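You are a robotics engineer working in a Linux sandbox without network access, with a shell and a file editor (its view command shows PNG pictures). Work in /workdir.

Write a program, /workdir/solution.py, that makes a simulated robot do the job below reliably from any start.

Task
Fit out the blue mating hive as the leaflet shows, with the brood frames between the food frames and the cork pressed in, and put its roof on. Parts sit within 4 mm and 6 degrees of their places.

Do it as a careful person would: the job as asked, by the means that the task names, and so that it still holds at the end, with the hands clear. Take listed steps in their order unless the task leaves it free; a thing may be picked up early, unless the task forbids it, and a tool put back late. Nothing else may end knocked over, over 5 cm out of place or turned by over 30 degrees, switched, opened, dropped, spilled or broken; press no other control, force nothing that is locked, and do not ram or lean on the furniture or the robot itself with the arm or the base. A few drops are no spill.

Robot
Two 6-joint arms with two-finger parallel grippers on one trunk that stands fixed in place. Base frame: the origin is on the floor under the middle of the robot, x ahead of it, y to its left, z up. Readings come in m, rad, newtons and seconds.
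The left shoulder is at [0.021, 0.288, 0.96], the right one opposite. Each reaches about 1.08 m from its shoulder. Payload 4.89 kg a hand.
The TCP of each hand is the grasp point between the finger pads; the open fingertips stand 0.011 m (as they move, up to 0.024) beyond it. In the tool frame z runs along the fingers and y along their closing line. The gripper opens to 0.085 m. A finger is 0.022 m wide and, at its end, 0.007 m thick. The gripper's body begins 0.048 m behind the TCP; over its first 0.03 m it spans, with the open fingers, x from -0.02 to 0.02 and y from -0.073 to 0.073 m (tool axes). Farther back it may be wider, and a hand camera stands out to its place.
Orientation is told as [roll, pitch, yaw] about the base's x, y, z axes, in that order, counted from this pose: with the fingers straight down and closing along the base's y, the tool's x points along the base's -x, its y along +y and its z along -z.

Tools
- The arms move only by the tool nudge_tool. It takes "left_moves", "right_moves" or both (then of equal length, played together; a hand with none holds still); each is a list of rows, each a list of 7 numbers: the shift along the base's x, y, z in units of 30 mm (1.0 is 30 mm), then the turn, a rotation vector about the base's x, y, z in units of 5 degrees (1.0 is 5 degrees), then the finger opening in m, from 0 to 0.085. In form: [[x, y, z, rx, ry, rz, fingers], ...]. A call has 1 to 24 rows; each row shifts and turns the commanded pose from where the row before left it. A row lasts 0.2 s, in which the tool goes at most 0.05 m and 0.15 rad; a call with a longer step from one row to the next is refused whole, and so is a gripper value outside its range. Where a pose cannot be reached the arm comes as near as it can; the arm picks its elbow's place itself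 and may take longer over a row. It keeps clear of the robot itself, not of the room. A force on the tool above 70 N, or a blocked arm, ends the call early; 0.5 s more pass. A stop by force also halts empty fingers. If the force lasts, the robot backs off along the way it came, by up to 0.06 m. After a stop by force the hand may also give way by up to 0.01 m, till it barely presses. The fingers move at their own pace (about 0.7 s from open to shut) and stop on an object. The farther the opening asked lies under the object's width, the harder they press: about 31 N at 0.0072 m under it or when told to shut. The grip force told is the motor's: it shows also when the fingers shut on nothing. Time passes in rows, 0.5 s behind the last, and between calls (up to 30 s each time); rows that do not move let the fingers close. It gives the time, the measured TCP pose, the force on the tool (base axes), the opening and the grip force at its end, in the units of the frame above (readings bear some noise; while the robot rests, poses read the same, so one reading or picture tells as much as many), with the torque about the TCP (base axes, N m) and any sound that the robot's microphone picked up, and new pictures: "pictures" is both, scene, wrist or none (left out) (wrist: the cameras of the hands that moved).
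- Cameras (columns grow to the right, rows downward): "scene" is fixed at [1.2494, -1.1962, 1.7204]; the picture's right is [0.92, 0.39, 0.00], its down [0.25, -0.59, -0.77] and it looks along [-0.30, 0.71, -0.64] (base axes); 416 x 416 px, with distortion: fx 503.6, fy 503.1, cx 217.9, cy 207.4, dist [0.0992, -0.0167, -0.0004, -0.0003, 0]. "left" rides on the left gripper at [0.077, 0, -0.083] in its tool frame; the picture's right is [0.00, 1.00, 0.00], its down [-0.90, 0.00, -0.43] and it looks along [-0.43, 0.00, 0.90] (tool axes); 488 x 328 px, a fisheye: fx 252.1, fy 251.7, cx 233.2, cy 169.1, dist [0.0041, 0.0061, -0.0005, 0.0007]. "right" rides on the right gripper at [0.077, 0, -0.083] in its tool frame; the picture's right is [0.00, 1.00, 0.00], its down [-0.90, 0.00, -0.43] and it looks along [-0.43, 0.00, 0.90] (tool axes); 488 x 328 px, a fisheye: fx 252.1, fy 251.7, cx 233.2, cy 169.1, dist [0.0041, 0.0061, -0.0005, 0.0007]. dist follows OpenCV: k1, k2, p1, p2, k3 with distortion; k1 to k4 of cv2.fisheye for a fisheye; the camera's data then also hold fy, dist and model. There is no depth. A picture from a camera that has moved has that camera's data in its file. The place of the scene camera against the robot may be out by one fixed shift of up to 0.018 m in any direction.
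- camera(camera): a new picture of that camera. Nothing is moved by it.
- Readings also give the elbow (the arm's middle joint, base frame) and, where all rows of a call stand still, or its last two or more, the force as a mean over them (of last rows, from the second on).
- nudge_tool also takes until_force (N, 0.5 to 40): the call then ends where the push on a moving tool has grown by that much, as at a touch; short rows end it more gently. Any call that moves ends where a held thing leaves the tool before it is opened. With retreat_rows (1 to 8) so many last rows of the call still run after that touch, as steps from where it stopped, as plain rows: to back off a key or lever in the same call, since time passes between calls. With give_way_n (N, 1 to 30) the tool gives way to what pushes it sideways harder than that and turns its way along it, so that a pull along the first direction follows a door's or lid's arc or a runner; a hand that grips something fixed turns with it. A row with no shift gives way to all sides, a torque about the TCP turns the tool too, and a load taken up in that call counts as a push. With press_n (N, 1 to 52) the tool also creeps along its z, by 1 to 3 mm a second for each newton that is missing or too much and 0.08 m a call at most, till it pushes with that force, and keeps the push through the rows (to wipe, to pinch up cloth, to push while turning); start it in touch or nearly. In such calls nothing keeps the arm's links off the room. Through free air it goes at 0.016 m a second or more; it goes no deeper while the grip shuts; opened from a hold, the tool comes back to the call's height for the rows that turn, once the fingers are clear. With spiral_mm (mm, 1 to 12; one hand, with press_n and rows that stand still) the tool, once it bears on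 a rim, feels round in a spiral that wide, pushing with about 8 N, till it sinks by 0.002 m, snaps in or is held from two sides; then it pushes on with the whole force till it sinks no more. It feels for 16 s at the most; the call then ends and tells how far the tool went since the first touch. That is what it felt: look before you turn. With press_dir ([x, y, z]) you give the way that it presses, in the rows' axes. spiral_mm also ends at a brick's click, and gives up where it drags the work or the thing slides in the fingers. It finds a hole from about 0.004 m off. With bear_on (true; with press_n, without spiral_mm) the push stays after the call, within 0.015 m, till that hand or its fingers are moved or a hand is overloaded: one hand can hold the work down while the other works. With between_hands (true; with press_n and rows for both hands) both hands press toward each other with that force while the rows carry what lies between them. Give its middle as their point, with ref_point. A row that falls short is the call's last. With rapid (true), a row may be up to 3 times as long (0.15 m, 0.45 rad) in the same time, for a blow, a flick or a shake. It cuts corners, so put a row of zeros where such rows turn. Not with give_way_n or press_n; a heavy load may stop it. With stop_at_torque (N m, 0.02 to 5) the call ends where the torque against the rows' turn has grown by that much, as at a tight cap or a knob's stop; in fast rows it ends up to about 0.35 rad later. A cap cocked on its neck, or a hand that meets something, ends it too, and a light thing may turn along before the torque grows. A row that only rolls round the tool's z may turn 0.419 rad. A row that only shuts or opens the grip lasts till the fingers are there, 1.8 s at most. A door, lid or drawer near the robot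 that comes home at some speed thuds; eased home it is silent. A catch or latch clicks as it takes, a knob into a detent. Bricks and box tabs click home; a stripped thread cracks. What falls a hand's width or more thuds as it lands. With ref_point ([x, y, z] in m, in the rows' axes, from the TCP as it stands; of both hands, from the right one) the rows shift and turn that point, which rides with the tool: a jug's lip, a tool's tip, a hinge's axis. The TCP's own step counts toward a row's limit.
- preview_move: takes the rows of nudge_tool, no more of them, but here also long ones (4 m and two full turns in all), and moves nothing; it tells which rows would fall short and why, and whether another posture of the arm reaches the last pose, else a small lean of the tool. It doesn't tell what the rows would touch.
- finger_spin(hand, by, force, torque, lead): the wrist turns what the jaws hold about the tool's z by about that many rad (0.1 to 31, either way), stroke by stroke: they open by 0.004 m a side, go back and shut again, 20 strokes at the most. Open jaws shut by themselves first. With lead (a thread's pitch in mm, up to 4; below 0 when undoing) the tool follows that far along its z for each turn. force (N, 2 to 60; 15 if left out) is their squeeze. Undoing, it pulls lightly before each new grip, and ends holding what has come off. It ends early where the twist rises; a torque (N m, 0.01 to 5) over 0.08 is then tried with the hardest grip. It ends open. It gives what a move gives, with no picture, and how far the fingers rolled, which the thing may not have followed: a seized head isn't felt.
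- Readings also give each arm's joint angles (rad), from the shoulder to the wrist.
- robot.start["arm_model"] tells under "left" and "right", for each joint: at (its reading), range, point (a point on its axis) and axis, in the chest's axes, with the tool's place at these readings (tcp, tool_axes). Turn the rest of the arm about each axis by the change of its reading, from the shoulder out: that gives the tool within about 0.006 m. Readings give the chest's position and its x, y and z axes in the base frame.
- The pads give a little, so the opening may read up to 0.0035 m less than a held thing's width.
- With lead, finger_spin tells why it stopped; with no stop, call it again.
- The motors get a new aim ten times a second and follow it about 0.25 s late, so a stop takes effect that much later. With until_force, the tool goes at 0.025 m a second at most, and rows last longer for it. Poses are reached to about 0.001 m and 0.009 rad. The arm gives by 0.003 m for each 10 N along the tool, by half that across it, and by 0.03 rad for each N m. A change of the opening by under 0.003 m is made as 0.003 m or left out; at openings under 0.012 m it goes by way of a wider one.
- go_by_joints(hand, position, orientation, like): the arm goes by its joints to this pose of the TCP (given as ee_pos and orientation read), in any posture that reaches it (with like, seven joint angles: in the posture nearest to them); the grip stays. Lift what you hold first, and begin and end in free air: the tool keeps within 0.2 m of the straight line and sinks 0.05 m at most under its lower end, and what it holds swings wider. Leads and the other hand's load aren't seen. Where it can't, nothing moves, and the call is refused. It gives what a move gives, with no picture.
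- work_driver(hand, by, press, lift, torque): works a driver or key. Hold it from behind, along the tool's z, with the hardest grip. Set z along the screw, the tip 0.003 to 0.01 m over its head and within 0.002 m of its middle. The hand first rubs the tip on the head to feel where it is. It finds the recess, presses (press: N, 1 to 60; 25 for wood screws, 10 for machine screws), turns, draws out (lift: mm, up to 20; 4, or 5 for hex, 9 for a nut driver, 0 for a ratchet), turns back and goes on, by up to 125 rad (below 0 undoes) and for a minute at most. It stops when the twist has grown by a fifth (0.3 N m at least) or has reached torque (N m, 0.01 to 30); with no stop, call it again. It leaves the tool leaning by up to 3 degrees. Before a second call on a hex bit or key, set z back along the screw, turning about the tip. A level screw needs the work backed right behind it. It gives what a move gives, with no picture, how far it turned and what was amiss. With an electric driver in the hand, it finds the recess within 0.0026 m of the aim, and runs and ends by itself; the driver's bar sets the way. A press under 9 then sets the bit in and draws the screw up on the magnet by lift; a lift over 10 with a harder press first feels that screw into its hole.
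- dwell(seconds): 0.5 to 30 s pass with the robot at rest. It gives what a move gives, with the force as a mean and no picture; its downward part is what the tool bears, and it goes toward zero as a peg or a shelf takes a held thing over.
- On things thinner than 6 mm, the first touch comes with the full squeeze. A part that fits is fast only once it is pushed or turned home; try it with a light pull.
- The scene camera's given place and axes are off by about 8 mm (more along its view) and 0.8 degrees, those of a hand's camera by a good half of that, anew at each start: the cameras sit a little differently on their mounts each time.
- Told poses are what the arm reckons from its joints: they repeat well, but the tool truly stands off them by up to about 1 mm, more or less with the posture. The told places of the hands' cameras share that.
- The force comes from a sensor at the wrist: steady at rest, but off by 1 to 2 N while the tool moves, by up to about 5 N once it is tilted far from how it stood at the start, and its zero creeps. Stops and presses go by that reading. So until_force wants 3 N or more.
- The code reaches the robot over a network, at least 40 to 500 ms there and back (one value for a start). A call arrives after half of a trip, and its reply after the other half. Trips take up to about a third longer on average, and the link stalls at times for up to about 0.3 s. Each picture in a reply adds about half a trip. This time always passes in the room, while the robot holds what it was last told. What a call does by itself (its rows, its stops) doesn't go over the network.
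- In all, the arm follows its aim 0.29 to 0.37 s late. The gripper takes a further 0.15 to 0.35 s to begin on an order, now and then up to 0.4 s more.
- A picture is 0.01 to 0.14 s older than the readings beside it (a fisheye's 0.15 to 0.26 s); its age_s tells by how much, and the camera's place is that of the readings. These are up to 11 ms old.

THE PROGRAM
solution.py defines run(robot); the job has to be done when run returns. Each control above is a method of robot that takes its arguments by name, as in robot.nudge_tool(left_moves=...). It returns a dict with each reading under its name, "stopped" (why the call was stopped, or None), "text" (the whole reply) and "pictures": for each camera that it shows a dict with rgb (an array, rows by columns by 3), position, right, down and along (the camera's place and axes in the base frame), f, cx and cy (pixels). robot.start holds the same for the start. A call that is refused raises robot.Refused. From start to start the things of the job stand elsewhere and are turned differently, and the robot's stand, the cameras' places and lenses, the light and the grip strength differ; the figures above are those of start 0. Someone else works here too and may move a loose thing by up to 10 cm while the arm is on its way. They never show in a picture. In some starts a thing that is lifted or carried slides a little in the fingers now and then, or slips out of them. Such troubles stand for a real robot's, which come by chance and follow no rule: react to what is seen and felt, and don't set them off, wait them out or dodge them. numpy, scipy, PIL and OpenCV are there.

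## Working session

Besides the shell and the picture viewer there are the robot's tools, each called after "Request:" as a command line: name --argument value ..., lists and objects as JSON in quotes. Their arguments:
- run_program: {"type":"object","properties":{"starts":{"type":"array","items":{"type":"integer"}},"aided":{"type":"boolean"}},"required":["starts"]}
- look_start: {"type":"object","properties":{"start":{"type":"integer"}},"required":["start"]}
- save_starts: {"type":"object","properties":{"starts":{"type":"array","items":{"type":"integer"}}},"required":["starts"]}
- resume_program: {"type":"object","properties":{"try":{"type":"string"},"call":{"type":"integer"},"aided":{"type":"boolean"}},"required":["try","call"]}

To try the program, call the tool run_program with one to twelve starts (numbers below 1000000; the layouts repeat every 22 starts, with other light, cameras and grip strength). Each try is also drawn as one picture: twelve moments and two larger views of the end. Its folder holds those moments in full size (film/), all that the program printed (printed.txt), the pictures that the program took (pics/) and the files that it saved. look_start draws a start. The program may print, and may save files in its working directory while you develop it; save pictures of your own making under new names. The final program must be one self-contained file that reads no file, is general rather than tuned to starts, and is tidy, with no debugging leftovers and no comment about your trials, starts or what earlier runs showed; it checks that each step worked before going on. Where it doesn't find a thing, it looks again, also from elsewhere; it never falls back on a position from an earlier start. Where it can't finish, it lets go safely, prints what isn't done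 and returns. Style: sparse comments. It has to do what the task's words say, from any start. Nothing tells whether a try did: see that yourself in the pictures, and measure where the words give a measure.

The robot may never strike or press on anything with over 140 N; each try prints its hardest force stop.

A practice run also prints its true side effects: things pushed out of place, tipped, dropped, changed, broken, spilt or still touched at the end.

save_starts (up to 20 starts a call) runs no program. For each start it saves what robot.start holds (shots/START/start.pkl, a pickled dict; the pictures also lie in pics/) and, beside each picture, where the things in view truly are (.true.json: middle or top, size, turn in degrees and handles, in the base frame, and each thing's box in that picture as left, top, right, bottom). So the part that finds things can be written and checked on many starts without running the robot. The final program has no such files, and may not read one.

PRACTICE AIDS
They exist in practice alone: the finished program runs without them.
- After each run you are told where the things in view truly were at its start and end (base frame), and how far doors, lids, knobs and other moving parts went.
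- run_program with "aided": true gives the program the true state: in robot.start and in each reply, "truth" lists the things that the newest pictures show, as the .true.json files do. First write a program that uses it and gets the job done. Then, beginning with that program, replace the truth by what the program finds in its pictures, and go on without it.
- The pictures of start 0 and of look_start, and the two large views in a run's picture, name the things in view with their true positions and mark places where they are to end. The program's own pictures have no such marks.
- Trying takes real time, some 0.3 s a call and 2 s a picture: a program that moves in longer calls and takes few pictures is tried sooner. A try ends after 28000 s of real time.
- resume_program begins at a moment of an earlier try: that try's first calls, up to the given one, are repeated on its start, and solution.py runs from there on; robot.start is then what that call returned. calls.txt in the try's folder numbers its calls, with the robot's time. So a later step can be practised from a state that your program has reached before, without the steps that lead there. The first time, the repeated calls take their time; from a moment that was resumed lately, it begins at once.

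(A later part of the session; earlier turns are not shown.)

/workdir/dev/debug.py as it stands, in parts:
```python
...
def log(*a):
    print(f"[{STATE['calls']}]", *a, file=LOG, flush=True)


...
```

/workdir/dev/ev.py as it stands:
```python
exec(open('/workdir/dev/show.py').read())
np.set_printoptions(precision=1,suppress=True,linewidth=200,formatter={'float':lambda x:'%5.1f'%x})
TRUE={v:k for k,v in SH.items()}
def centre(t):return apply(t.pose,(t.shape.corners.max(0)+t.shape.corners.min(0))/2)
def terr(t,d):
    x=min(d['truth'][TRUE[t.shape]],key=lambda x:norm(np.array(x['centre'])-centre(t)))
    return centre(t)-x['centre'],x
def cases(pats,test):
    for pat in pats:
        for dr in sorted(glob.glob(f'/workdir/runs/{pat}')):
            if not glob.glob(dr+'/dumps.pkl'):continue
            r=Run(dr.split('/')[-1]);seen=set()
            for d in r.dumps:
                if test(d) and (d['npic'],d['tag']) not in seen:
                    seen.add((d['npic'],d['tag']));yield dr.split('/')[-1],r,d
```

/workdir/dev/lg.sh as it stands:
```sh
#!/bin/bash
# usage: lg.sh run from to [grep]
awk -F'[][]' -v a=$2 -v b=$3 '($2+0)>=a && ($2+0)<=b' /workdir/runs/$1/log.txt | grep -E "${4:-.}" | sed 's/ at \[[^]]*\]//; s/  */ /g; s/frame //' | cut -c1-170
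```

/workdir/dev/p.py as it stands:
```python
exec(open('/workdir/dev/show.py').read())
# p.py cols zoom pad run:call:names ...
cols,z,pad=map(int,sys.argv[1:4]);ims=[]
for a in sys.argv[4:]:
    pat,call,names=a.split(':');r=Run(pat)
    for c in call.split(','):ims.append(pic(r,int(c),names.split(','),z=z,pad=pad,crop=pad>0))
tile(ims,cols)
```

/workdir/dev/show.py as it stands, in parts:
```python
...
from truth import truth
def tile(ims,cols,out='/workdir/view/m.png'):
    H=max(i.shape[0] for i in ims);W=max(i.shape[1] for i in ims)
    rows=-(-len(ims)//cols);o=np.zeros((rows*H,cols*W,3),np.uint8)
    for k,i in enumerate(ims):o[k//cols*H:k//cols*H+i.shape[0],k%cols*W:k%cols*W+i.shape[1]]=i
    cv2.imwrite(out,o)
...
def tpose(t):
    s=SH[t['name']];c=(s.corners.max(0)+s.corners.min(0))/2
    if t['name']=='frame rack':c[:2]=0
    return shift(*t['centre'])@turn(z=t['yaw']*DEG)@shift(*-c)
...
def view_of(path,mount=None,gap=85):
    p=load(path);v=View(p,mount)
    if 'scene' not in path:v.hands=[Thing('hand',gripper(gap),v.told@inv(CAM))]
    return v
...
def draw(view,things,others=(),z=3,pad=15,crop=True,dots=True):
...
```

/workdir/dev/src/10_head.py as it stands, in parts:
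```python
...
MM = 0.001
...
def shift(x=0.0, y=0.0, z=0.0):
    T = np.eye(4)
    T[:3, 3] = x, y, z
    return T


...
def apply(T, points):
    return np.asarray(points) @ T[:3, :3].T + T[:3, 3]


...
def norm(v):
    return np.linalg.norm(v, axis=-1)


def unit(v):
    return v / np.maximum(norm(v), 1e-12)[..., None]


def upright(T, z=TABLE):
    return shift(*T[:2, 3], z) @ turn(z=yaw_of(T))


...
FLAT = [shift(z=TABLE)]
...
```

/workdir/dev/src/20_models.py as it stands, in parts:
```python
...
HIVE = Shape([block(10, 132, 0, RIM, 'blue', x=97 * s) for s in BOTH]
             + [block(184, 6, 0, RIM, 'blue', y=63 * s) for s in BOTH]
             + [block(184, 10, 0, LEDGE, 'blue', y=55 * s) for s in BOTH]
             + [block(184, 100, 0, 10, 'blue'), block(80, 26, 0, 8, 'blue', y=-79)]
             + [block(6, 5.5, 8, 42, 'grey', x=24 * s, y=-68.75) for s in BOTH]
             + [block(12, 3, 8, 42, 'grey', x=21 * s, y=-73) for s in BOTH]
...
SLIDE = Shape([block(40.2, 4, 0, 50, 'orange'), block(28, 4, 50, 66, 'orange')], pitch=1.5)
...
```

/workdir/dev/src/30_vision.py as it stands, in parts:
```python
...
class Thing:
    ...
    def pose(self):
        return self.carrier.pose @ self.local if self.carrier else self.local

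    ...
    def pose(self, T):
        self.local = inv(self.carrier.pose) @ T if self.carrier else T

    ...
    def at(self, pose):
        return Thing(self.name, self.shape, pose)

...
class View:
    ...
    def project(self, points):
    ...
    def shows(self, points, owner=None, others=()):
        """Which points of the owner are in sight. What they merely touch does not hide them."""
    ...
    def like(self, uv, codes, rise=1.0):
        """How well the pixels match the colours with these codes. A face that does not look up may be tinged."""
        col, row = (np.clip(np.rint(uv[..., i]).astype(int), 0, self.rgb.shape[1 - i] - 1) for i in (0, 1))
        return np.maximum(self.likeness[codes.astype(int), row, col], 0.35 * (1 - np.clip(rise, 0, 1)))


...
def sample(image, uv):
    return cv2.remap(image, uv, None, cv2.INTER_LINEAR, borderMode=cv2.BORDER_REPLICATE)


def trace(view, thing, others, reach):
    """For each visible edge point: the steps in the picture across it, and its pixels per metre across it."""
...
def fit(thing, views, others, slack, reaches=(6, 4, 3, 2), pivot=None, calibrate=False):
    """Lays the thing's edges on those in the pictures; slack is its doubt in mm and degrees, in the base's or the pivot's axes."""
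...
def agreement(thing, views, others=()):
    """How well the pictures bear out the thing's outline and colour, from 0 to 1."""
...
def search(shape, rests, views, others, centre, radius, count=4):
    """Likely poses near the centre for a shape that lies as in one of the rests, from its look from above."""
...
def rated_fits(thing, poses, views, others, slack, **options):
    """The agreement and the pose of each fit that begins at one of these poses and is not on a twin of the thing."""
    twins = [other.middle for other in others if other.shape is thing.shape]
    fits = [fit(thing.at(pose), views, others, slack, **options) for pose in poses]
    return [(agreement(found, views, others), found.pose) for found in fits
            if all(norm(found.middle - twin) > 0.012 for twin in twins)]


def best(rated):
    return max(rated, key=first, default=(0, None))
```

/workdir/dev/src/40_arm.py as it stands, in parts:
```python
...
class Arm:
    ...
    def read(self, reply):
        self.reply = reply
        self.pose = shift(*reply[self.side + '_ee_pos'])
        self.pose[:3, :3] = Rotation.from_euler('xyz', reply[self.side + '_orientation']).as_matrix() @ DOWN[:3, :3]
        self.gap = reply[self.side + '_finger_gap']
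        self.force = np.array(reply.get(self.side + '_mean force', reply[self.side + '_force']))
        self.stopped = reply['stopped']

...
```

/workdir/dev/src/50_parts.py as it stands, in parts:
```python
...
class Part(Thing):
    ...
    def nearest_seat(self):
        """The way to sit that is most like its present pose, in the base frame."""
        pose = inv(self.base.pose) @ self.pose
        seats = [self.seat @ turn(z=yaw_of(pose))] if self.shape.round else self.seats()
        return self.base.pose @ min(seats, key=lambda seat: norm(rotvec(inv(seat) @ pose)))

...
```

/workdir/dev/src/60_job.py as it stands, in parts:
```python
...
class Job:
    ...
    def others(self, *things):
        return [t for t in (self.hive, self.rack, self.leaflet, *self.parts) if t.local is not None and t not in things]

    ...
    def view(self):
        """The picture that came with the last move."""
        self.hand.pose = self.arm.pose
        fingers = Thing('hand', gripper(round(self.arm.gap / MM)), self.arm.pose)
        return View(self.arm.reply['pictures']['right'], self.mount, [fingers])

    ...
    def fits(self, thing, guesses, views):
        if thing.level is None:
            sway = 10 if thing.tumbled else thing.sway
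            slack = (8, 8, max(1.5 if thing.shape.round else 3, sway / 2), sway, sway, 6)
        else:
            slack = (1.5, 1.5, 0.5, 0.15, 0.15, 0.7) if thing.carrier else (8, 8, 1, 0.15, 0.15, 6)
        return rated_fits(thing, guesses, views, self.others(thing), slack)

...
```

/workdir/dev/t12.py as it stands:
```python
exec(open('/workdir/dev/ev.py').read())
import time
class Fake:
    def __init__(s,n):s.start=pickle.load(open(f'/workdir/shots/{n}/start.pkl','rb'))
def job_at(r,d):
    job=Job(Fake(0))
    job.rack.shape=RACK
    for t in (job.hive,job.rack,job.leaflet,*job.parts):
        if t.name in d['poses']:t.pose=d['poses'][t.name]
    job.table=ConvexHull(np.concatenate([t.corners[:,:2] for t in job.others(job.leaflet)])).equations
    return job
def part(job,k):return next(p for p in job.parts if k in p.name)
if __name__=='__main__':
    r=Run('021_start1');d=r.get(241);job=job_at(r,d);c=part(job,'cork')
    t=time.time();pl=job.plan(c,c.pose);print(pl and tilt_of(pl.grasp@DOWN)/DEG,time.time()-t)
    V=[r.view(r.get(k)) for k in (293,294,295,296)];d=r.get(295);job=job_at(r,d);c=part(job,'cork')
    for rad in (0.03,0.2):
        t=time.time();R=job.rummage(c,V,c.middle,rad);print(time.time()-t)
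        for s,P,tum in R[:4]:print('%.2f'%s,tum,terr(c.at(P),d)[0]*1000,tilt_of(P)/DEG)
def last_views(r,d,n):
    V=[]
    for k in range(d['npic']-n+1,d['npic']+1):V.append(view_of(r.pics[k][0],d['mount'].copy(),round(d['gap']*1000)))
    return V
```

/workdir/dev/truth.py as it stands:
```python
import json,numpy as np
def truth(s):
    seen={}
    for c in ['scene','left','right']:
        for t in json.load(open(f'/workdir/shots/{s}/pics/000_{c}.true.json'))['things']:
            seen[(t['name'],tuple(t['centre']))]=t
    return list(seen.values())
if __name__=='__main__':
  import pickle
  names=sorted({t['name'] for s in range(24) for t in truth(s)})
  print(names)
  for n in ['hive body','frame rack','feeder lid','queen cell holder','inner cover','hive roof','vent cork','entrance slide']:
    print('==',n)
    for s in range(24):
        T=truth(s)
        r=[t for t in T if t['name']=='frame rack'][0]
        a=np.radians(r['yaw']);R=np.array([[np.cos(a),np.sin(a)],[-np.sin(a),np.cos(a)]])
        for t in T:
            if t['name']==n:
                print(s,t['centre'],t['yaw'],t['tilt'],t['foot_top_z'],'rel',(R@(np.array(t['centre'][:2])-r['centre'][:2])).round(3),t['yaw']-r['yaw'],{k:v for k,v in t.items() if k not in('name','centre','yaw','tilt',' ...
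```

```bash
cd /workdir; python3 dev/sum.py 024; python3 - <<'E'
import sys;sys.path.insert(0,'dev')
from truth import truth
for s in (0,1,8,10,13,22,23):
    print(s,[(t['name'][:9],t['centre'][:2],t['yaw']) for t in truth(s) if t['name'] in('hive body','hive roof','queen cell holder')])
E
dev/lg.sh 024_start45 0 20; dev/lg.sh 024_start52 5 80 | cut -c1-150 | grep -v 'match' | head -50
```

```text
024_start32 |ensl 24 |fe 1 |feli -0 |quex 0 |fibrfr 0 |sebrfr 0 |fifofr 0 |sefofr -0 |inco -0 |quceho 1 |co 1 pT noplan drag <<the roof lies out of the way@221>> found@234(e1,t3) |ro 1 DONE
024_start35 found@19(e1,t4) |ensl 24 |fe 1 |feli 4 7 2 |quex 0 |fibrfr 0 |sebrfr 0 |fifofr 1 |sefofr 0 |inco -0 |quceho 1 |co 2 pT |ro 15 15 15 18 14 12 14 14 13 10 15 2 DONE
024_start44 |ensl 25 OOR@25 |fe 0 |feli 1 |quex -0 |fibrfr -0 |sebrfr 4 -1 |fifofr 4 0 |sefofr 0 |inco 2 |quceho -0 |co 2 pT |ro -0 DONE
024_start45 <<<the hive was not found@15>>> FAILED
024_start46 |ensl 24 |fe 0 |feli 0 |quex 0 |fibrfr -0 |sebrfr -0 |fifofr 0 |sefofr 0 |inco 2 |quceho 1 |co 1 pT |ro 2 DONE
024_start47 |ensl 24 |fe -0 |feli 0 |quex -0 |fibrfr -1 |sebrfr <<it slipped out of the fingers@111>> found@127(e1,t0) |sebrfr 3 5 6 1 |fifofr 6 0 |sefofr 4 0 |inco 2 |quceho -0 |co 2 pT noplan drag <<the roof lies out of the way@277>> |ro 1 DONE
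024_start48 |ensl 24 |fe -0 |feli 2 |quex 0 |fibrfr -1 |sebrfr -0 |fifofr 1 |sefofr 0 |inco 0 |quceho 1 |co 1 pT noplan drag <<the roof lies out of the way@218>> |ro -1 DONE
024_start49 |ensl 24 |fe 1 |feli 0 |quex -0 |fibrfr 0 |sebrfr 1 |fifofr -0 |sefofr 0 |inco 2 |quceho 1 |co 2 pT |ro -0 DONE
024_start50 |ensl 24 |fe 0 |feli 0 |quex -0 |fibrfr -0 |sebrfr 4 6 0 |fifofr 5 -0 |sefofr 4 0 |inco 2 0 |quceho -1 |co 0 pT noplan drag <<the roof lies out of the way@249>> found@262(e2,t0) |ro 1 DONE
024_start51 |ensl 24 |fe 1 |feli 4 4 -1 |quex -0 |fibrfr -0 |sebrfr -0 |fifofr 1 |sefofr 0 |inco -1 |quceho -1 |co 2 pT |ro 1 DONE
024_start52 |ensl 24 NS@26 <<the entrance slide does not sit right@26>> found@74(e222,t0) noplan <<<no grip reaches the entrance slide@74>>> FAILED
024_start53 |ensl 24 |fe 0 <<the fingers met something at the feeder lid@47>> |feli 0 |quex 0 |fibrfr -0 |sebrfr 1 |fifofr 0 |sefofr 31 31 29 6 6 8 6 8 5 8 7 6 1 |inco -0 |quceho -0 |co 6 7 7 8 2 pT |ro 6 DONE
0 [('hive body', [0.867, -0.251], 109.0), ('queen cel', [0.45, -0.058], -98.0), ('hive roof', [1.101, -0.437], -48.0)]
1 [('hive body', [0.851, -0.188], 147.0), ('queen cel', [0.614, -0.097], 24.0), ('hive roof', [1.13, -0.45], -23.0)]
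8 [('hive body', [0.815, -0.343], -47.0), ('queen cel', [0.545, -0.253], -107.0), ('hive roof', [1.079, -0.423], 42.0)]
10 [('hive body', [0.883, -0.209], 34.0), ('queen cel', [0.458, -0.037], -49.0), ('hive roof', [1.089, -0.35], 163.0)]
13 [('hive body', [0.758, -0.367], 48.0), ('queen cel', [0.444, -0.218], 127.0), ('hive roof', [1.115, -0.553], 171.0)]
22 [('hive body', [0.867, -0.251], 109.0), ('queen cel', [0.45, -0.058], -98.0), ('hive roof', [1.101, -0.437], -48.0)]
23 [('hive body', [0.851, -0.188], 147.0), ('queen cel', [0.614, -0.097], 24.0), ('hive roof', [1.13, -0.45], -23.0)]
[15] survey HOPELESS the hive was not found
[16] cpu 8.102452097
[5] mount [ 0.2 5.4 -5.5 -0.4 0.1 0. ] yaw -47.4 tilt 0.0 | err [ 0.1 0.3 -0.1] dyaw -0.4 truetilt 0
[7] plan entrance slide w 28 grasp yaw 90 lean 0 tip [ 0. -7. 53.] seat yaw 0 0.1s
[13] fetched entrance slide True gap 28.1
[14] hold score 0.39 gap 28.1 slip [ 1.6 0.7 -0.3] [ 0.4 0.1 -0.2] 0.3s yaw -47.0 tilt 4.0 | err [-0.3 0.5 0.9] dyaw -0.0 truetilt 4
[17] hold score 0.37 gap 28.1 slip [3.1 0.1 2.9] [ 0.1 -15.9 -0. ] 3.2s yaw -47.9 tilt 21.0 | err [6.9 7.4 2.6] dyaw -0.9 truetilt 5
[21] lower stopped False part-seat [-0.3 0.4 23.8] force [-0.7 0.1 0.4]
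[26] NOT SEATED entrance slide 25.4 [-0.3 0.4 23.8]
[26] attempt TROUBLE the entrance slide does not sit right
[33] rummage entrance slide r0.2 n3 42s 
[33] 0.46 True yaw -54.4 tilt 172.4 | err [ 38.8 -198.7 -8.4] dyaw -6.4 truetilt 0 
[33] 0.46 True yaw 125.6 tilt 172.4 | err [ 38.8 -198.7 -8.4] dyaw -6.4 truetilt 0
[38] rummage entrance slide r0.03 n4 22s 
[38] 0.29 True yaw 103.8 tilt 88.3 | err [ 44.4 -222.1 -23.1] dyaw -28.2 truetilt 0 
[38] 0.26 True yaw 170.2 tilt 96.1 | err [ 45.4 -221.5 -26.7] dyaw 38.2 truetilt 0
[42] rummage entrance slide r0.03 n3 19s 
[42] 0.26 True yaw -46.2 tilt 31.3 | err [-100.7 -94.8 -0. ] dyaw 1.8 truetilt 0 
[42] 0.25 True yaw -120.3 tilt 155.5 | err [-105.4 -88.4 3.8] dyaw -72.3 truetilt 0
[47] rummage entrance slide r0.35 n4 145s 
[47] 0.39 True yaw 103.7 tilt 94.0 | err [-449.9 306.6 -13.3] dyaw -28.3 truetilt 0 
[47] 0.38 True yaw 157.0 tilt 88.5 | err [-449.7 305.7 -9.9] dyaw 25.0 truetilt 0
[54] rummage entrance slide r0.03 n4 21s 
[54] 0.21 True yaw -67.0 tilt 87.7 | err [-460.9 284.2 -21. ] dyaw -19.0 truetilt 0 
[54] 0.21 True yaw -25.6 tilt 80.1 | err [-460.9 282.1 -17.6] dyaw 22.4 truetilt 0
[58] rummage entrance slide r0.03 n3 18s 
[58] 0.28 True yaw -49.6 tilt 30.4 | err [-337.2 137.7 6.5] dyaw -1.6 truetilt 0 
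[58] 0.28 True yaw 17.8 tilt 145.7 | err [-333. 134.5 -2.9] dyaw 65.8 truetilt 0
[63] rummage entrance slide r0.35 n4 98s 
[63] 0.39 True yaw 135.5 tilt 24.6 | err [ -57.3 -108.4 0. ] dyaw 3.5 truetilt 0 
[63] 0.36 True yaw -49.9 tilt 154.7 | err [ -59.4 -106.2 3.5] dyaw -1.9 truetilt 0
[68] rummage entrance slide r0.03 n4 16s 
[68] 0.20 True yaw 167.8 tilt 85.1 | err [-84.5 -94.6 -22.9] dyaw 35.8 truetilt 0 
[68] 0.19 True yaw 101.1 tilt 90.8 | err [-84.4 -94.6 -23.6] dyaw -30.9 truetilt 0
[74] rummage entrance slide r0.03 n4 16s 
[74] 0.23 True yaw -44.9 tilt 27.7 | err [-128.3 -57.4 -11.3] dyaw 3.1 truetilt 0 
[74] 0.21 True yaw 121.3 tilt 152.0 | err [-129. -56.8 -11.5] dyaw -10.7 truetilt 0
[74] found entrance slide True yaw 103.8 tilt 88.3 | err [ 44.4 -222.1 -23.1] dyaw -28.2 truetilt 0
[74] plan NONE entrance slide 0.0s
[74] attempt HOPELESS no grip reaches the entrance slide
[74] install HOPELESS no grip reaches the entrance slide
[76] cpu 417.326627203
```

```bash
cd /workdir && cat > dev/m.py <<'E'
# m.py run cols idx...  (right-camera pictures by index)
import cv2,glob,sys,numpy as np
fs=sorted(glob.glob(f'/workdir/runs/{sys.argv[1]}/pics/*_right.png'));cols=int(sys.argv[2])
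ims=[]
for i in sys.argv[3:]:
    im=cv2.imread(fs[int(i)]);cv2.putText(im,i,(3,14),0,.5,(0,255,0),1);ims.append(im)
ims+=[ims[0]*0]*(-len(ims)%cols)
cv2.imwrite('/workdir/view/m.png',np.vstack([np.hstack(ims[i:i+cols]) for i in range(0,len(ims),cols)]))
E
python3 dev/m.py 024_start45 3 1 2 3 4 5 6
```

```text
(no output)
```

View /workdir/view/m.png

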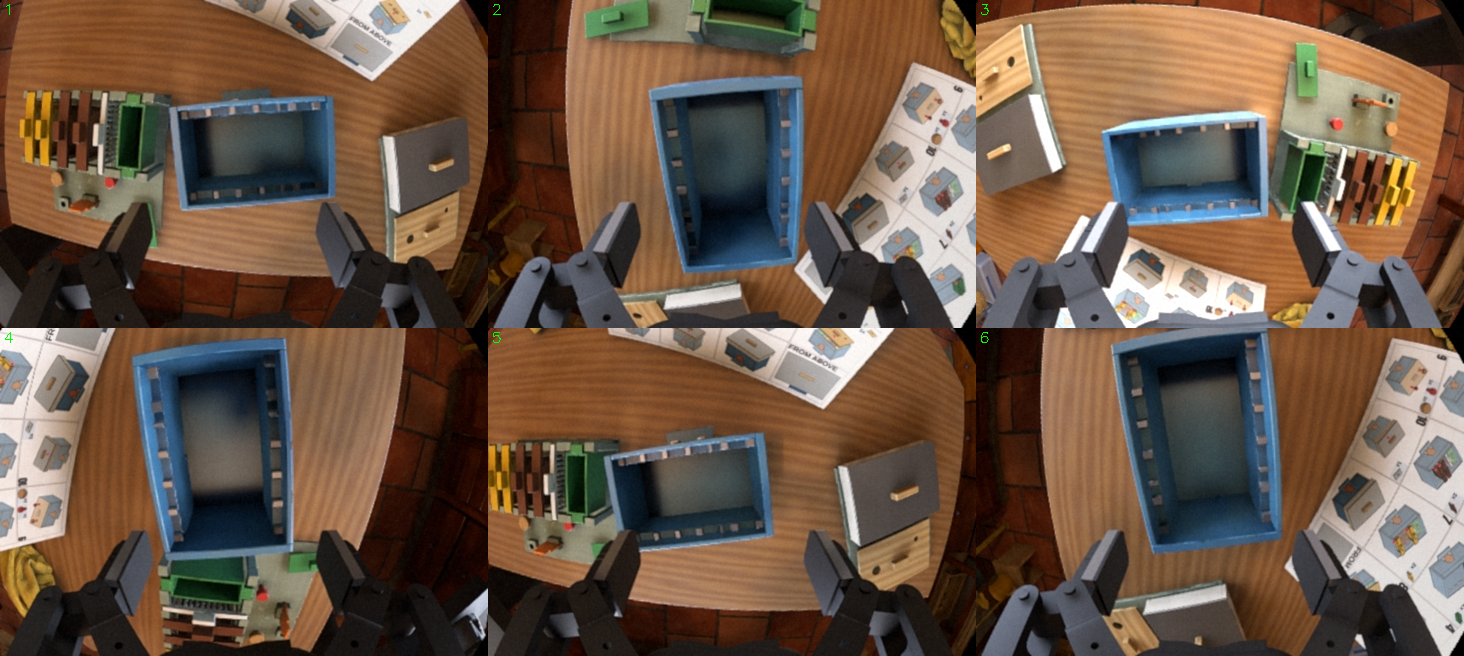

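```bash
cd /workdir && cat > dev/t16.py <<'E'
__name__='x'
exec(open('/workdir/dev/t12.py').read())
def calib(name,show=False):
    r=Run(name);d=r.dumps[0];T=tpose(d['truth']['hive body'][0]);job=Job(Fake(0))
    sc=[view_of(r.dir+'/pics/000_scene')]
    g=search(HIVE,FLAT,sc,[],(0.7,-0.1),0.7,count=6)
    s,P=best(rated_fits(job.hive.at(T),g,sc,[],(30,30,10,1,1,10)));P=upright(P)
    hive=job.hive;hive.pose=P;middle=apply(P,[0,0,.128])
    ks=[k for k in range(1,6) if k<=d['npic']];ks=ks[-5:-1] if d['tag']!='trouble' else [1,2,3,4]
    views=[view_of(r.pics[k][0],job.mount,85) for k in ks]
    guesses = [hive.pose] + [P for view in views for P in search(HIVE, FLAT, [view], [], middle, 0.15, 1)]
    singles = [best(rated_fits(hive, guesses, [view], [], (20, 20, 10, 1, 1, 10), reaches=(12, 6, 3))) for view in views]
    print(name,'scene %.2f'%s,err(P,T)[[0,1,5]])
    for s,p in singles:print('  %.2f'%s,err(p,T))
    f=fit(hive.at(T),views,[],(8,8,.3,.1,.1,8),(14,8,4,3,2),calibrate=True)
    print('  from truth',[round(float(agreement(f,[v])),2) for v in views],err(f.pose,T))
    for v in views:
        t=trace(v,f,[],2);e=(t.strength*np.exp(-.5*(t.place/1.2)**2)).max(1)[t.outline].mean()
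        print('     edge %.2f'%e,end='')
    if show:
        v=views[0];tile([draw(v,[f],z=2,crop=False),cv2.resize(cv2.cvtColor((v.likeness[0]*255).astype(np.uint8),cv2.COLOR_GRAY2BGR),None,fx=1,fy=1)],2)
        hsv=cv2.cvtColor(v.rgb,cv2.COLOR_RGB2HSV)
        for n,p in dict(rim=(0,63,128),rim2=(97,0,128),floor=(0,0,10),wall=(-92,0,60),wall2=(92,0,60),wall3=(0,-50,60),wall4=(0,50,60)).items():
            print('\n',n,[ (lambda h:'%3.0f %.2f %3.0f'%tuple(h))(cv2.cvtColor(sample(v.rgb,v.project(apply(f.pose,np.array(p)*MM))[None,None]),cv2.COLOR_RGB2HSV)[0,0]) for v in views],end='')
calib('024_start45',True)
E
python3 dev/t16.py
```

```text
024_start45 scene 0.54 [ 30.8  11.0   0.6]
  0.24 [-45.6  -6.1  -8.6   0.0   0.5 -179.8]
  0.15 [-47.8  -2.0   1.4  -0.2  -0.8 180.0]
  0.25 [ 30.5   7.1  -8.8   1.1   0.0   0.2]
  0.22 [-50.5  -1.4   1.4   1.8  -0.9 179.2]
  from truth [0.49, 0.64, 0.49, 0.61] [  0.5  -0.3  -0.2  -0.0  -0.1  -0.1]
     edge 0.63     edge 0.75     edge 0.63     edge 0.77
 rim ['210 0.36 147', '209 0.50 149', '205 0.41 208', '212 0.42 145']
 rim2 ['212 0.18 162', '208 0.26 152', '211 0.24 212', '205 0.27 152']
 floor ['179 0.12  81', '192 0.30  70', '183 0.17 108', ' 25 0.10 102']
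 wall ['201 0.51  68', '211 0.82  43', '209 0.66  76', '209 0.69  66']
 wall2 ['208 0.72  45', '209 0.27 156', '210 0.65  70', '210 0.80  47']
 wall3 ['210 0.36 104', '210 0.61  98', '208 0.62 106', '209 0.58 115']
 wall4 ['206 0.58  48', '205 0.56  63', '212 0.25  70', '202 0.60  65']
```

```bash
cd /workdir && cat > dev/t16.py <<'E'
__name__='x'
exec(open('/workdir/dev/t12.py').read())
def calib(name):
    r=Run(name);d=r.dumps[0];T=tpose(d['truth']['hive body'][0]);job=Job(Fake(0))
    sc=[view_of(r.dir+'/pics/000_scene')]
    g=search(HIVE,FLAT,sc,[],(0.7,-0.1),0.7,count=6)
    s,P=best(rated_fits(job.hive.at(T),g,sc,[],(30,30,10,1,1,10)));P=upright(P)
    hive=job.hive;hive.pose=P;middle=apply(P,[0,0,.128])
    ks=[k for k in range(1,7) if k<d['npic']][-4:] if d['tag']!='trouble' else [1,2,3,4]
    views=[view_of(r.pics[k][0],job.mount,85) for k in ks]
    out=[]
    for n in (1,3):
      for grid in (0,1):
        guesses = [shift(x,y)@hive.pose for x in (-.02,0,.02)[1-grid:2+grid] for y in (-.02,0,.02)[1-grid:2+grid]] + [P for view in views for P in search(HIVE, FLAT, [view], [], middle, 0.15, n)]
        singles = [best(rated_fits(hive, guesses, [view], [], (20, 20, 10, 1, 1, 10), reaches=(12, 6, 3))) for view in views]
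        out.append(sum(norm((p-T)[:2,3])<.012 for s,p in singles))
    print(name,'scene %.2f %.0f'%(s,norm((P-T)[:2,3])*1000),*out,' '.join('%.2f'%s for s,p in singles),flush=True)
for n in sorted(glob.glob('/workdir/runs/02[34]*'))[int(sys.argv[1])::2]:calib(n.split('/')[-1])
E
python3 dev/t16.py 0 > /tmp/a & python3 dev/t16.py 1 > /tmp/b; wait; cat /tmp/a /tmp/b
```

```text
023_start32 scene 0.73 4 4 4 4 4 0.85 0.72 0.81 0.68
023_start34 scene 0.70 12 4 4 4 4 0.68 0.80 0.70 0.60
023_start37 scene 0.73 8 4 4 4 4 0.64 0.72 0.64 0.57
023_start8 scene 0.64 26 3 4 4 4 0.37 0.47 0.38 0.40
024_start32 scene 0.73 4 4 4 4 4 0.86 0.70 0.80 0.68
024_start44 scene 0.67 17 4 4 4 4 0.76 0.82 0.69 0.68
024_start46 scene 0.61 18 4 4 4 4 0.73 0.63 0.78 0.64
024_start48 scene 0.53 21 4 4 4 4 0.69 0.56 0.61 0.50
024_start50 scene 0.51 4 4 4 4 4 0.45 0.57 0.47 0.55
024_start52 scene 0.65 12 4 4 4 4 0.67 0.77 0.66 0.61
023_start33 scene 0.73 20 4 4 4 4 0.86 0.75 0.82 0.57
023_start35 scene 0.69 24 4 4 4 4 0.78 0.65 0.75 0.60
023_start38 scene 0.64 13 4 4 4 4 0.66 0.73 0.68 0.63
023_start9 scene 0.60 34 4 4 4 4 0.63 0.70 0.68 0.63
024_start35 scene 0.69 24 4 4 4 4 0.77 0.64 0.74 0.59
024_start45 scene 0.54 33 0 2 4 4 0.52 0.64 0.49 0.60
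024_start47 scene 0.62 20 3 4 3 4 0.44 0.50 0.53 0.55
024_start49 scene 0.66 13 4 4 4 4 0.79 0.76 0.83 0.61
024_start51 scene 0.67 19 4 4 4 4 0.79 0.72 0.76 0.61
024_start53 scene 0.72 10 4 4 4 4 0.68 0.69 0.68 0.60
```

```bash
cd /workdir && python3 dev/p.py 3 4 25 024_start52:8,14,17,24,25,26:slide; dev/lg.sh 024_start52 14 26 | cut -c1-130
```

```text
[14] hold score 0.39 gap 28.1 slip [ 1.6 0.7 -0.3] [ 0.4 0.1 -0.2] 0.3s yaw -47.0 tilt 4.0 | err [-0.3 0.5 0.9] dyaw -0.0 truetilt
[14] match hive True score 0.54 yaw -47.3 tilt 0.0 | err [ 0.2 0.8 -0.4] dyaw -0.3 truetilt 0
[17] hold score 0.37 gap 28.1 slip [3.1 0.1 2.9] [ 0.1 -15.9 -0. ] 3.2s yaw -47.9 tilt 21.0 | err [6.9 7.4 2.6] dyaw -0.9 truetilt
[17] match hive True score 0.50 yaw -47.3 tilt 0.1 | err [0.1 0.6 0.5] dyaw -0.3 truetilt 0
[21] lower stopped False part-seat [-0.3 0.4 23.8] force [-0.7 0.1 0.4]
[24] match hive True score 0.49 yaw -47.4 tilt 0.0 | err [ 0.1 0.9 -0.8] dyaw -0.4 truetilt 0
[24] match entrance slide False score 0.07 yaw -47.4 tilt 9.1 | err [ 4.4 7.2 22.5] dyaw 0.6 truetilt 0
[25] match hive True score 0.54 yaw -47.4 tilt 0.2 | err [ 0.2 1.1 -0. ] dyaw -0.4 truetilt 0
[25] match entrance slide False score 0.07 yaw -47.4 tilt 9.0 | err [ 4.4 7.4 23.5] dyaw 0.6 truetilt 0
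[26] match hive True score 0.54 yaw -47.4 tilt 0.3 | err [0.3 1. 0.1] dyaw -0.4 truetilt 0
[26] match entrance slide False score 0.07 yaw -47.4 tilt 8.9 | err [ 4.6 7.3 23.8] dyaw 0.6 truetilt 0
[26] NOT SEATED entrance slide 25.4 [-0.3 0.4 23.8]
[26] attempt TROUBLE the entrance slide does not sit right
```

View /workdir/view/m.png

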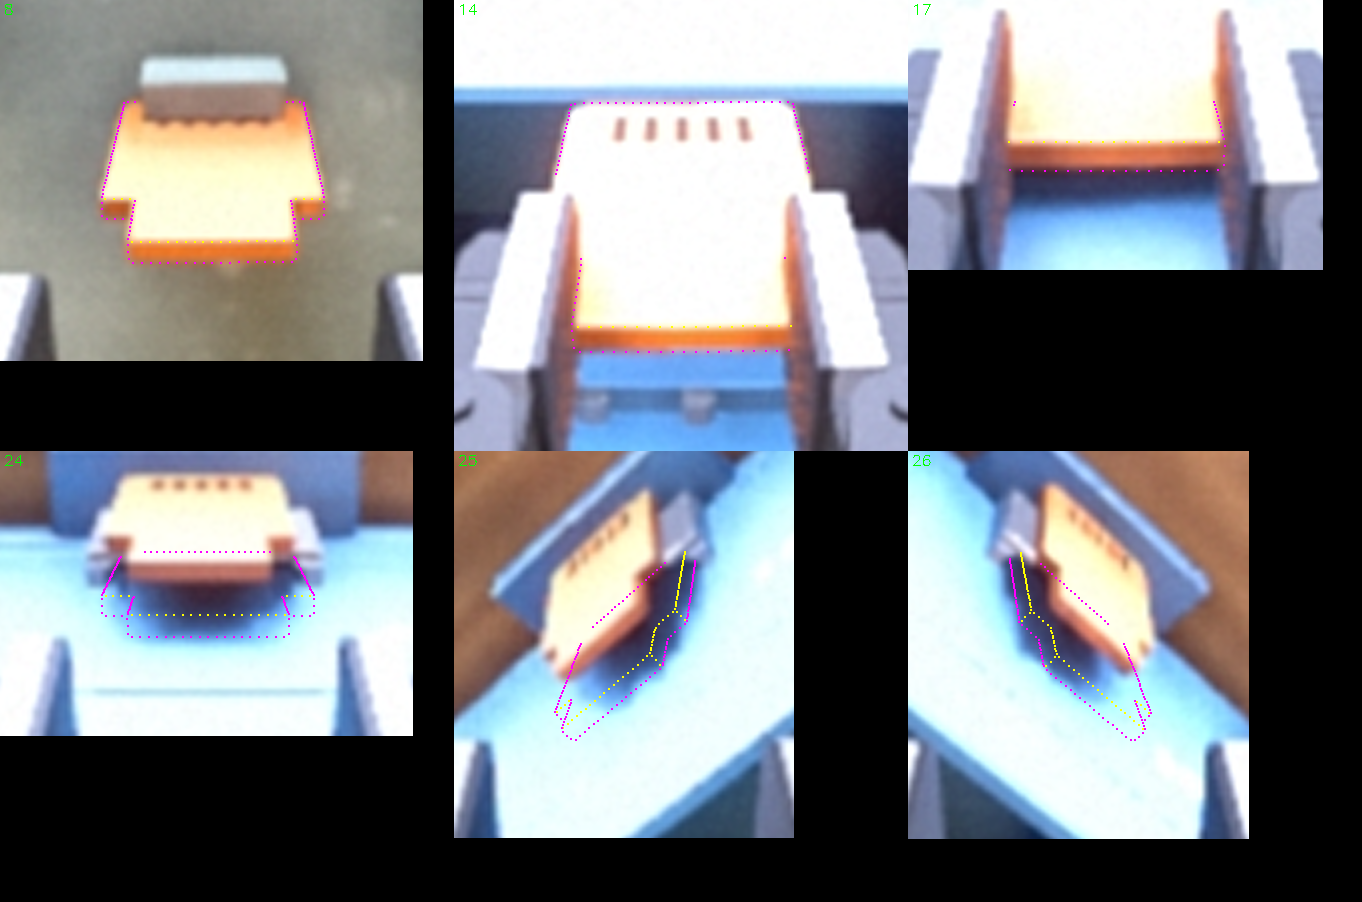

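```bash
cd /workdir && cat > dev/t17.py <<'E'
__name__='x'
exec(open('/workdir/dev/t12.py').read())
r=Run('024_start52');ims=[]
for c in (24,25,26):
    d=r.get(c,'slide');job=job_at(r,d);s=part(job,'slide');v=r.view(d);O=job.others(s)
    P=s.nearest_seat();t=s.at(P)
    tr=trace(v,t,O,2);print(c,'agree %.2f'%agreement(t,[v],O),'edge',(tr.strength*np.exp(-.5*(tr.place/1.2)**2)).max(1)[tr.outline].mean(),[(round(a,2),err(p,P)) for a,p in job.fits(s,[P],[v])])
    sk=SLIDE.skin;pts=apply(P,sk[:,:3]);n=sk[:,3:6]@P[:3,:3].T;k=(n*unit(v.pose[:3,3]-pts)).sum(1)>.2;print(k.sum(),end=' ');k[k]=v.shows(pts[k],t,O);print(k.sum())
    uv=v.project(pts[k]);L=v.like(uv,sk[k,6],n[k,2]);print(L.mean(),np.percentile(sample(v.rgb,uv[None])[0],[20,50,80],axis=0).round())
    ims.append(draw(v,[t],O,z=5))
tile(ims,3)
E
python3 dev/t17.py
```

```text
24 agree 0.05 edge 0.12412029377371377 [(np.float64(0.07), array([ -1.1,  -0.7,  -0.4,  -0.1,  -0.1,   1.1]))]
279 239
0.4257213528706652 [[ 72.0  73.0 103.0]
 [187.0 136.0 163.0]
 [255.0 255.0 244.0]]
25 agree 0.07 edge 0.15769715930234782 [(np.float64(0.08), array([  0.5,  -0.5,  -0.2,   0.0,   0.0,   0.6]))]
301 252
0.4457793030599269 [[ 61.0  62.0  90.0]
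 [146.0 123.0 142.0]
 [255.0 253.0 219.0]]
26 agree 0.08 edge 0.18324206998326353 [(np.float64(0.09), array([  0.8,  -0.4,  -0.1,  -0.0,  -0.0,  -1.0]))]
301 252
0.46187669895302097 [[ 66.0  63.0  92.0]
 [172.0 128.0 151.0]
 [255.0 254.0 227.0]]
```

View /workdir/view/m.png

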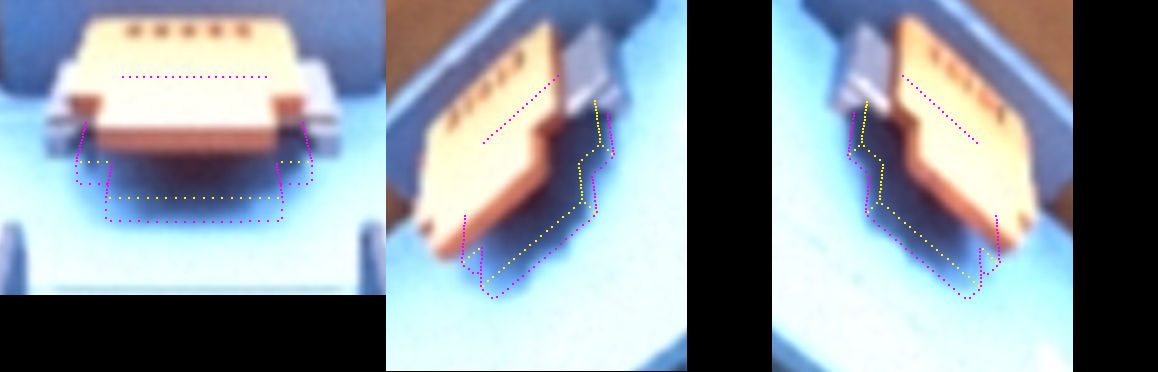

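```bash
cd /workdir && python3 - <<'E'
import re,glob,numpy as np
for f in sorted(glob.glob('runs/02[0134]*/log.txt')):
    name='';last=None
    for l in open(f):
        if ' plan ' in l and 'NONE' not in l:name=l.split('plan ')[1][:12];last=None
        m=re.search(r'\[(\d+)\]\s+hold score ([\d.]+).*slip \[(.*?)\] \[(.*?)\].*tilt ([\d.]+) \| err \[(.*?)\] dyaw (\S+) truetilt (\d+)',l)
        if m:
            s=np.array(m[3].split(),float);w=np.array(m[4].split(),float);e=np.array(m[6].split(),float)
            if (np.hypot(s[0],s[2])>4.5 or abs(w).max()>4 or np.linalg.norm(e)>4) and (last is None or abs(np.r_[s,w]-last).max()>2):
                print(f[5:16],m[1],name,m[2],s,w,'tilt',m[5],m[8],'err',e);last=np.r_[s,w]
E
cat dev/t13.py
```

```text
020_start0/ 62 feeder lid w 0.48 [ 0.3  1.1 -0.2] [-1.   7.1 -0.3] tilt 5.6 2 err [-0.3 -1.   2.1]
020_start0/ 74 feeder lid w 0.49 [-2.1  0.3 -2.6] [-1.5  5.8  0.2] tilt 0.9 3 err [ 0.3 -3.3 -0.7]
020_start0/ 236 queen cell h 0.59 [ 0.1  1.1 -0.7] [ 2.9 -4.7  0. ] tilt 5.6 0 err [-0.7 -2.2 -1. ]
020_start0/ 239 queen cell h 0.63 [ 0.8  1.6 -0.7] [  5.8 -10.1  -0. ] tilt 6.0 5 err [-1.5 -1.5 -1.1]
020_start1/ 82 queen exclud 0.54 [ 1.6 -0.8 -4.8] [ 0.  -0.1 -0.1] tilt 0.4 0 err [-0.9  1.5 -0.6]
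020_start1/ 96 first brood  0.53 [-1.9  2.6 -6.2] [ 1.5 -0.9 -0.4] tilt 1.8 1 err [ 2.  -3.6 -7.3]
020_start1/ 140 first brood  0.26 [-1.3 -0.4  0.6] [-0.5 -1.5  0.3] tilt 2.1 19 err [ 8.  -3.2  0.5]
020_start20 49 feeder lid w 0.63 [-0.6  1.9 -9.9] [-0.7  0.   0.3] tilt 0.6 2 err [-0.8  0.7 -0.9]
020_start20 181 inner cover  0.54 [-1.5  0.7 -7.7] [-0.1  0.1  0.3] tilt 0.2 0 err [-0.8 -0.1 -0. ]
020_start4/ 88 first brood  0.67 [ 1.7  0.9 -6.2] [-0.1  1.6  0.3] tilt 1.6 0 err [ 0.9  2.  -0.8]
020_start4/ 96 first brood  0.44 [ 1.   0.9 -5.5] [-0.2 -0.8  0.2] tilt 2.4 2 err [1.  1.5 0.5]
020_start4/ 130 first food f 0.44 [ 0.3  0.9 -8. ] [-0.2 -1.1  0.4] tilt 0.2 1 err [0.  1.  0.4]
020_start4/ 187 queen cell h 0.48 [1.8 0.1 1.1] [-0.  -0.2  0. ] tilt 0.4 3 err [ 3.5  1.8 -4.4]
021_start0/ 221 queen cell h 0.52 [2.2 1.  0.8] [-0. -5. -0.] tilt 5.2 2 err [ 0.3 -2.6 -0.9]
021_start1/ 256 cork w 30 gr 0.08 [0. 0. 0.] [0. 0. 0.] tilt 0.3 49 err [ 1.   0.5 -4.5]
021_start14 14 entrance sli 0.58 [ 2.1 -0.6  4.3] [-0.   0.6  0.1] tilt 3.4 3 err [ 0.5  0.3 -0.2]
021_start14 17 entrance sli 0.59 [ 5.  -0.9  1.1] [-0.1  0.9  0.1] tilt 5.7 5 err [ 3.9 -1.   2.1]
021_start14 179 inner cover  0.54 [-0.4  0.   7.4] [-0.4 -1.2  0.1] tilt 1.1 1 err [0.7 1.6 0.1]
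021_start14 252 roof w 14 gr 0.45 [-4.7  0.6  3.9] [ 0.1 -0.5  0. ] tilt 0.6 1 err [0.4 0.3 0.4]
021_start19 60 feeder lid w 0.40 [ 4.9 -0.  -1.1] [ 0.4 -0.5  0.1] tilt 0.6 3 err [2.3 2.1 1.3]
021_start19 131 first food f 0.48 [ 0.3 -0.8  5.8] [-0.3  0.8 -0.2] tilt 0.8 1 err [0.7 0.8 0.4]
021_start5/ 35 feeder w 3 g 0.54 [ 1.7 -1.   4.2] [ 0.  -0.  -0.1] tilt 0.7 0 err [0.6 0.8 0.5]
021_start5/ 236 roof w 14 gr 0.51 [-0.9 -1.  -1.8] [ 0.4 -0.8 -0.2] tilt 0.9 0 err [-1.8 -2.   3.8]
021_start7/ 25 entrance sli 0.54 [ 2.  -0.5  7.7] [ 0.2  1.2 -0.1] tilt 5.7 4 err [ 0.   0.6 -4.8]
023_start34 161 second food  0.64 [3.5 0.1 2.9] [0.1 0.2 0.2] tilt 0.3 0 err [ 0.4 -1.4  0.4]
023_start34 221 cork w 30 gr 0.48 [-5.   0.7 -0.7] [ 0.  0. -0.] tilt 0.3 1 err [-4.4 -1.5  4.7]
023_start34 224 cork w 30 gr 0.44 [-1.7  0.9  6.7] [-0. -0.  0.] tilt 0.3 1 err [-0.2 -1.2 -2.6]
023_start35 75 queen exclud 0.53 [0.1 0.7 6.6] [-0.1  0.3  0. ] tilt 0.4 1 err [-0.1  0.1 -1.5]
023_start35 124 first food f 0.48 [-0.6  0.   4.5] [-0.1  0.6 -0.1] tilt 0.9 1 err [-0.1  1.1  1. ]
023_start38 43 entrance sli 0.47 [-3.   0.9 10. ] [ 0.4 -1.2 -0.1] tilt 5.2 4 err [-2.6 -1.7 -5.6]
023_start38 46 entrance sli 0.63 [0.8 1.6 5.6] [ 0.4 -2.1 -0.1] tilt 4.8 3 err [ 0.3 -1.8 -1.5]
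023_start38 82 feeder lid w 0.52 [ 1.6 -0.6  0.8] [-0.2 -4.8 -0.3] tilt 3.1 1 err [-0.1 -2.2  0. ]
023_start38 97 queen exclud 0.40 [-1.6 -0.9  6.8] [ 0.1 -0.3 -0.8] tilt 0.4 0 err [-0.9 -2.1  0.2]
023_start9/ 196 inner cover  0.53 [ 0.2 -1.6  4.9] [-0.1 -0.   0.1] tilt 0.2 1 err [-2.3 -0.1 -0.2]
024_start35 68 feeder lid w 0.40 [-2.4  0.4 -1.3] [ 0.1  7.6 -0.2] tilt 7.7 2 err [-0.4  1.1  2.5]
024_start35 76 feeder lid w 0.42 [ 1.8 -0.1 -0.4] [-0.  -5.5 -0.1] tilt 5.6 2 err [-2.   0.1  0.9]
024_start35 242 roof w 14 gr 0.54 [ 4.4 -0.5 11.9] [-0.2  1.9  0. ] tilt 2.4 2 err [ 2.1  3.7 -0.8]
024_start35 262 roof w 14 gr 0.49 [ 6.8 -0.4 13.2] [-0.1  2.7 -0. ] tilt 0.3 0 err [ 1.4  2.7 -0.4]
024_start35 275 roof w 14 gr 0.50 [ 8.7 -0.7 10.9] [-0.1  2.5 -0.3] tilt 0.3 0 err [-0.   0.9 -0.9]
024_start44 15 entrance sli 0.61 [-0.5 -0.2  6.8] [ 0.   0.5 -0.1] tilt 2.6 2 err [-1.6  0.3 -3.7]
024_start47 15 entrance sli 0.52 [-0.2 -1.2  7.2] [-0.4 -0.4 -0. ] tilt 4.5 4 err [-1.2 -0.9 -6. ]
024_start47 34 feeder w 3 g 0.68 [-1.5  0.3  5. ] [-0.6  0.5  0.2] tilt 0.4 0 err [-0.2  1.5 -1.6]
024_start48 176 queen cell h 0.38 [-1.   0.3 -0.7] [-0.  -0.1 -0. ] tilt 0.3 1 err [ 1.   0.7 -4.8]
024_start51 15 entrance sli 0.71 [-2.4 -1.   6.4] [-0.   0.9 -0. ] tilt 1.7 2 err [-1.1  0.9 -3.1]
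024_start52 17 entrance sli 0.37 [3.1 0.1 2.9] [  0.1 -15.9  -0. ] tilt 21.0 5 err [6.9 7.4 2.6]
024_start53 318 roof w 58 gr 0.48 [-2.7 -0.7  4.2] [0.  1.1 0.3] tilt 0.8 1 err [ 0.3 -1.1  0. ]
024_start53 321 roof w 58 gr 0.53 [ 2.4  0.6 -0.9] [ 0.6 -0.1  0. ] tilt 1.4 0 err [-6.1 -0.8 -1.2]
__name__='x';exec(open('/workdir/dev/t12.py').read())
import collections
S=collections.defaultdict(list);keys=sys.argv[2].split(',')
for name,r,d in cases(sys.argv[1].split(','),lambda d:d['tag'].startswith('hold') and any(k in d['tag'] for k in keys)):
    job=job_at(r,d);p=next(p for p in job.parts if p.name==d['held']);job.grip=Plan(*d['grip']);job.held=p
    job.hand.pose=d['tool'];job.arm.gap=d['gap'];p.pose=d['tool']@inv(job.grip.grasp);v=r.view(d)
    t=time.time();job.check_hold(v);t=time.time()-t
    e,x=terr(p,d);bias=terr(job.hive,d)[0];e=(e-bias*[1,1,0])*1000;sc=agreement(p,[v],job.others(p));te=tilt_of(p.pose)/DEG-x['tilt']
    S[p.name.split()[-1]].append((sc,t,abs(te),norm(e[:2]),abs(e[2])))
    if abs(te)>3 or norm(e)>4.5:print(name,d['call'],p.name,'%.2f'%sc,e,'%.0f/%d'%(tilt_of(p.pose)/DEG,x['tilt']),departure(p.local@job.grip.grasp if 0 else inv(d['tool'])@p.pose@job.grip.grasp)*[1e3,1e3,1e3,57,57,57])
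for k,v in S.items():v=np.array(v);print(k,len(v),'score',np.percentile(v[:,0]*100,[0,10,50]),'wide',(v[:,1]>2).mean().round(2),'tilt',np.percentile(v[:,2],[50,90]),'xy',np.percentile(v[:,3],[50,90]))
```

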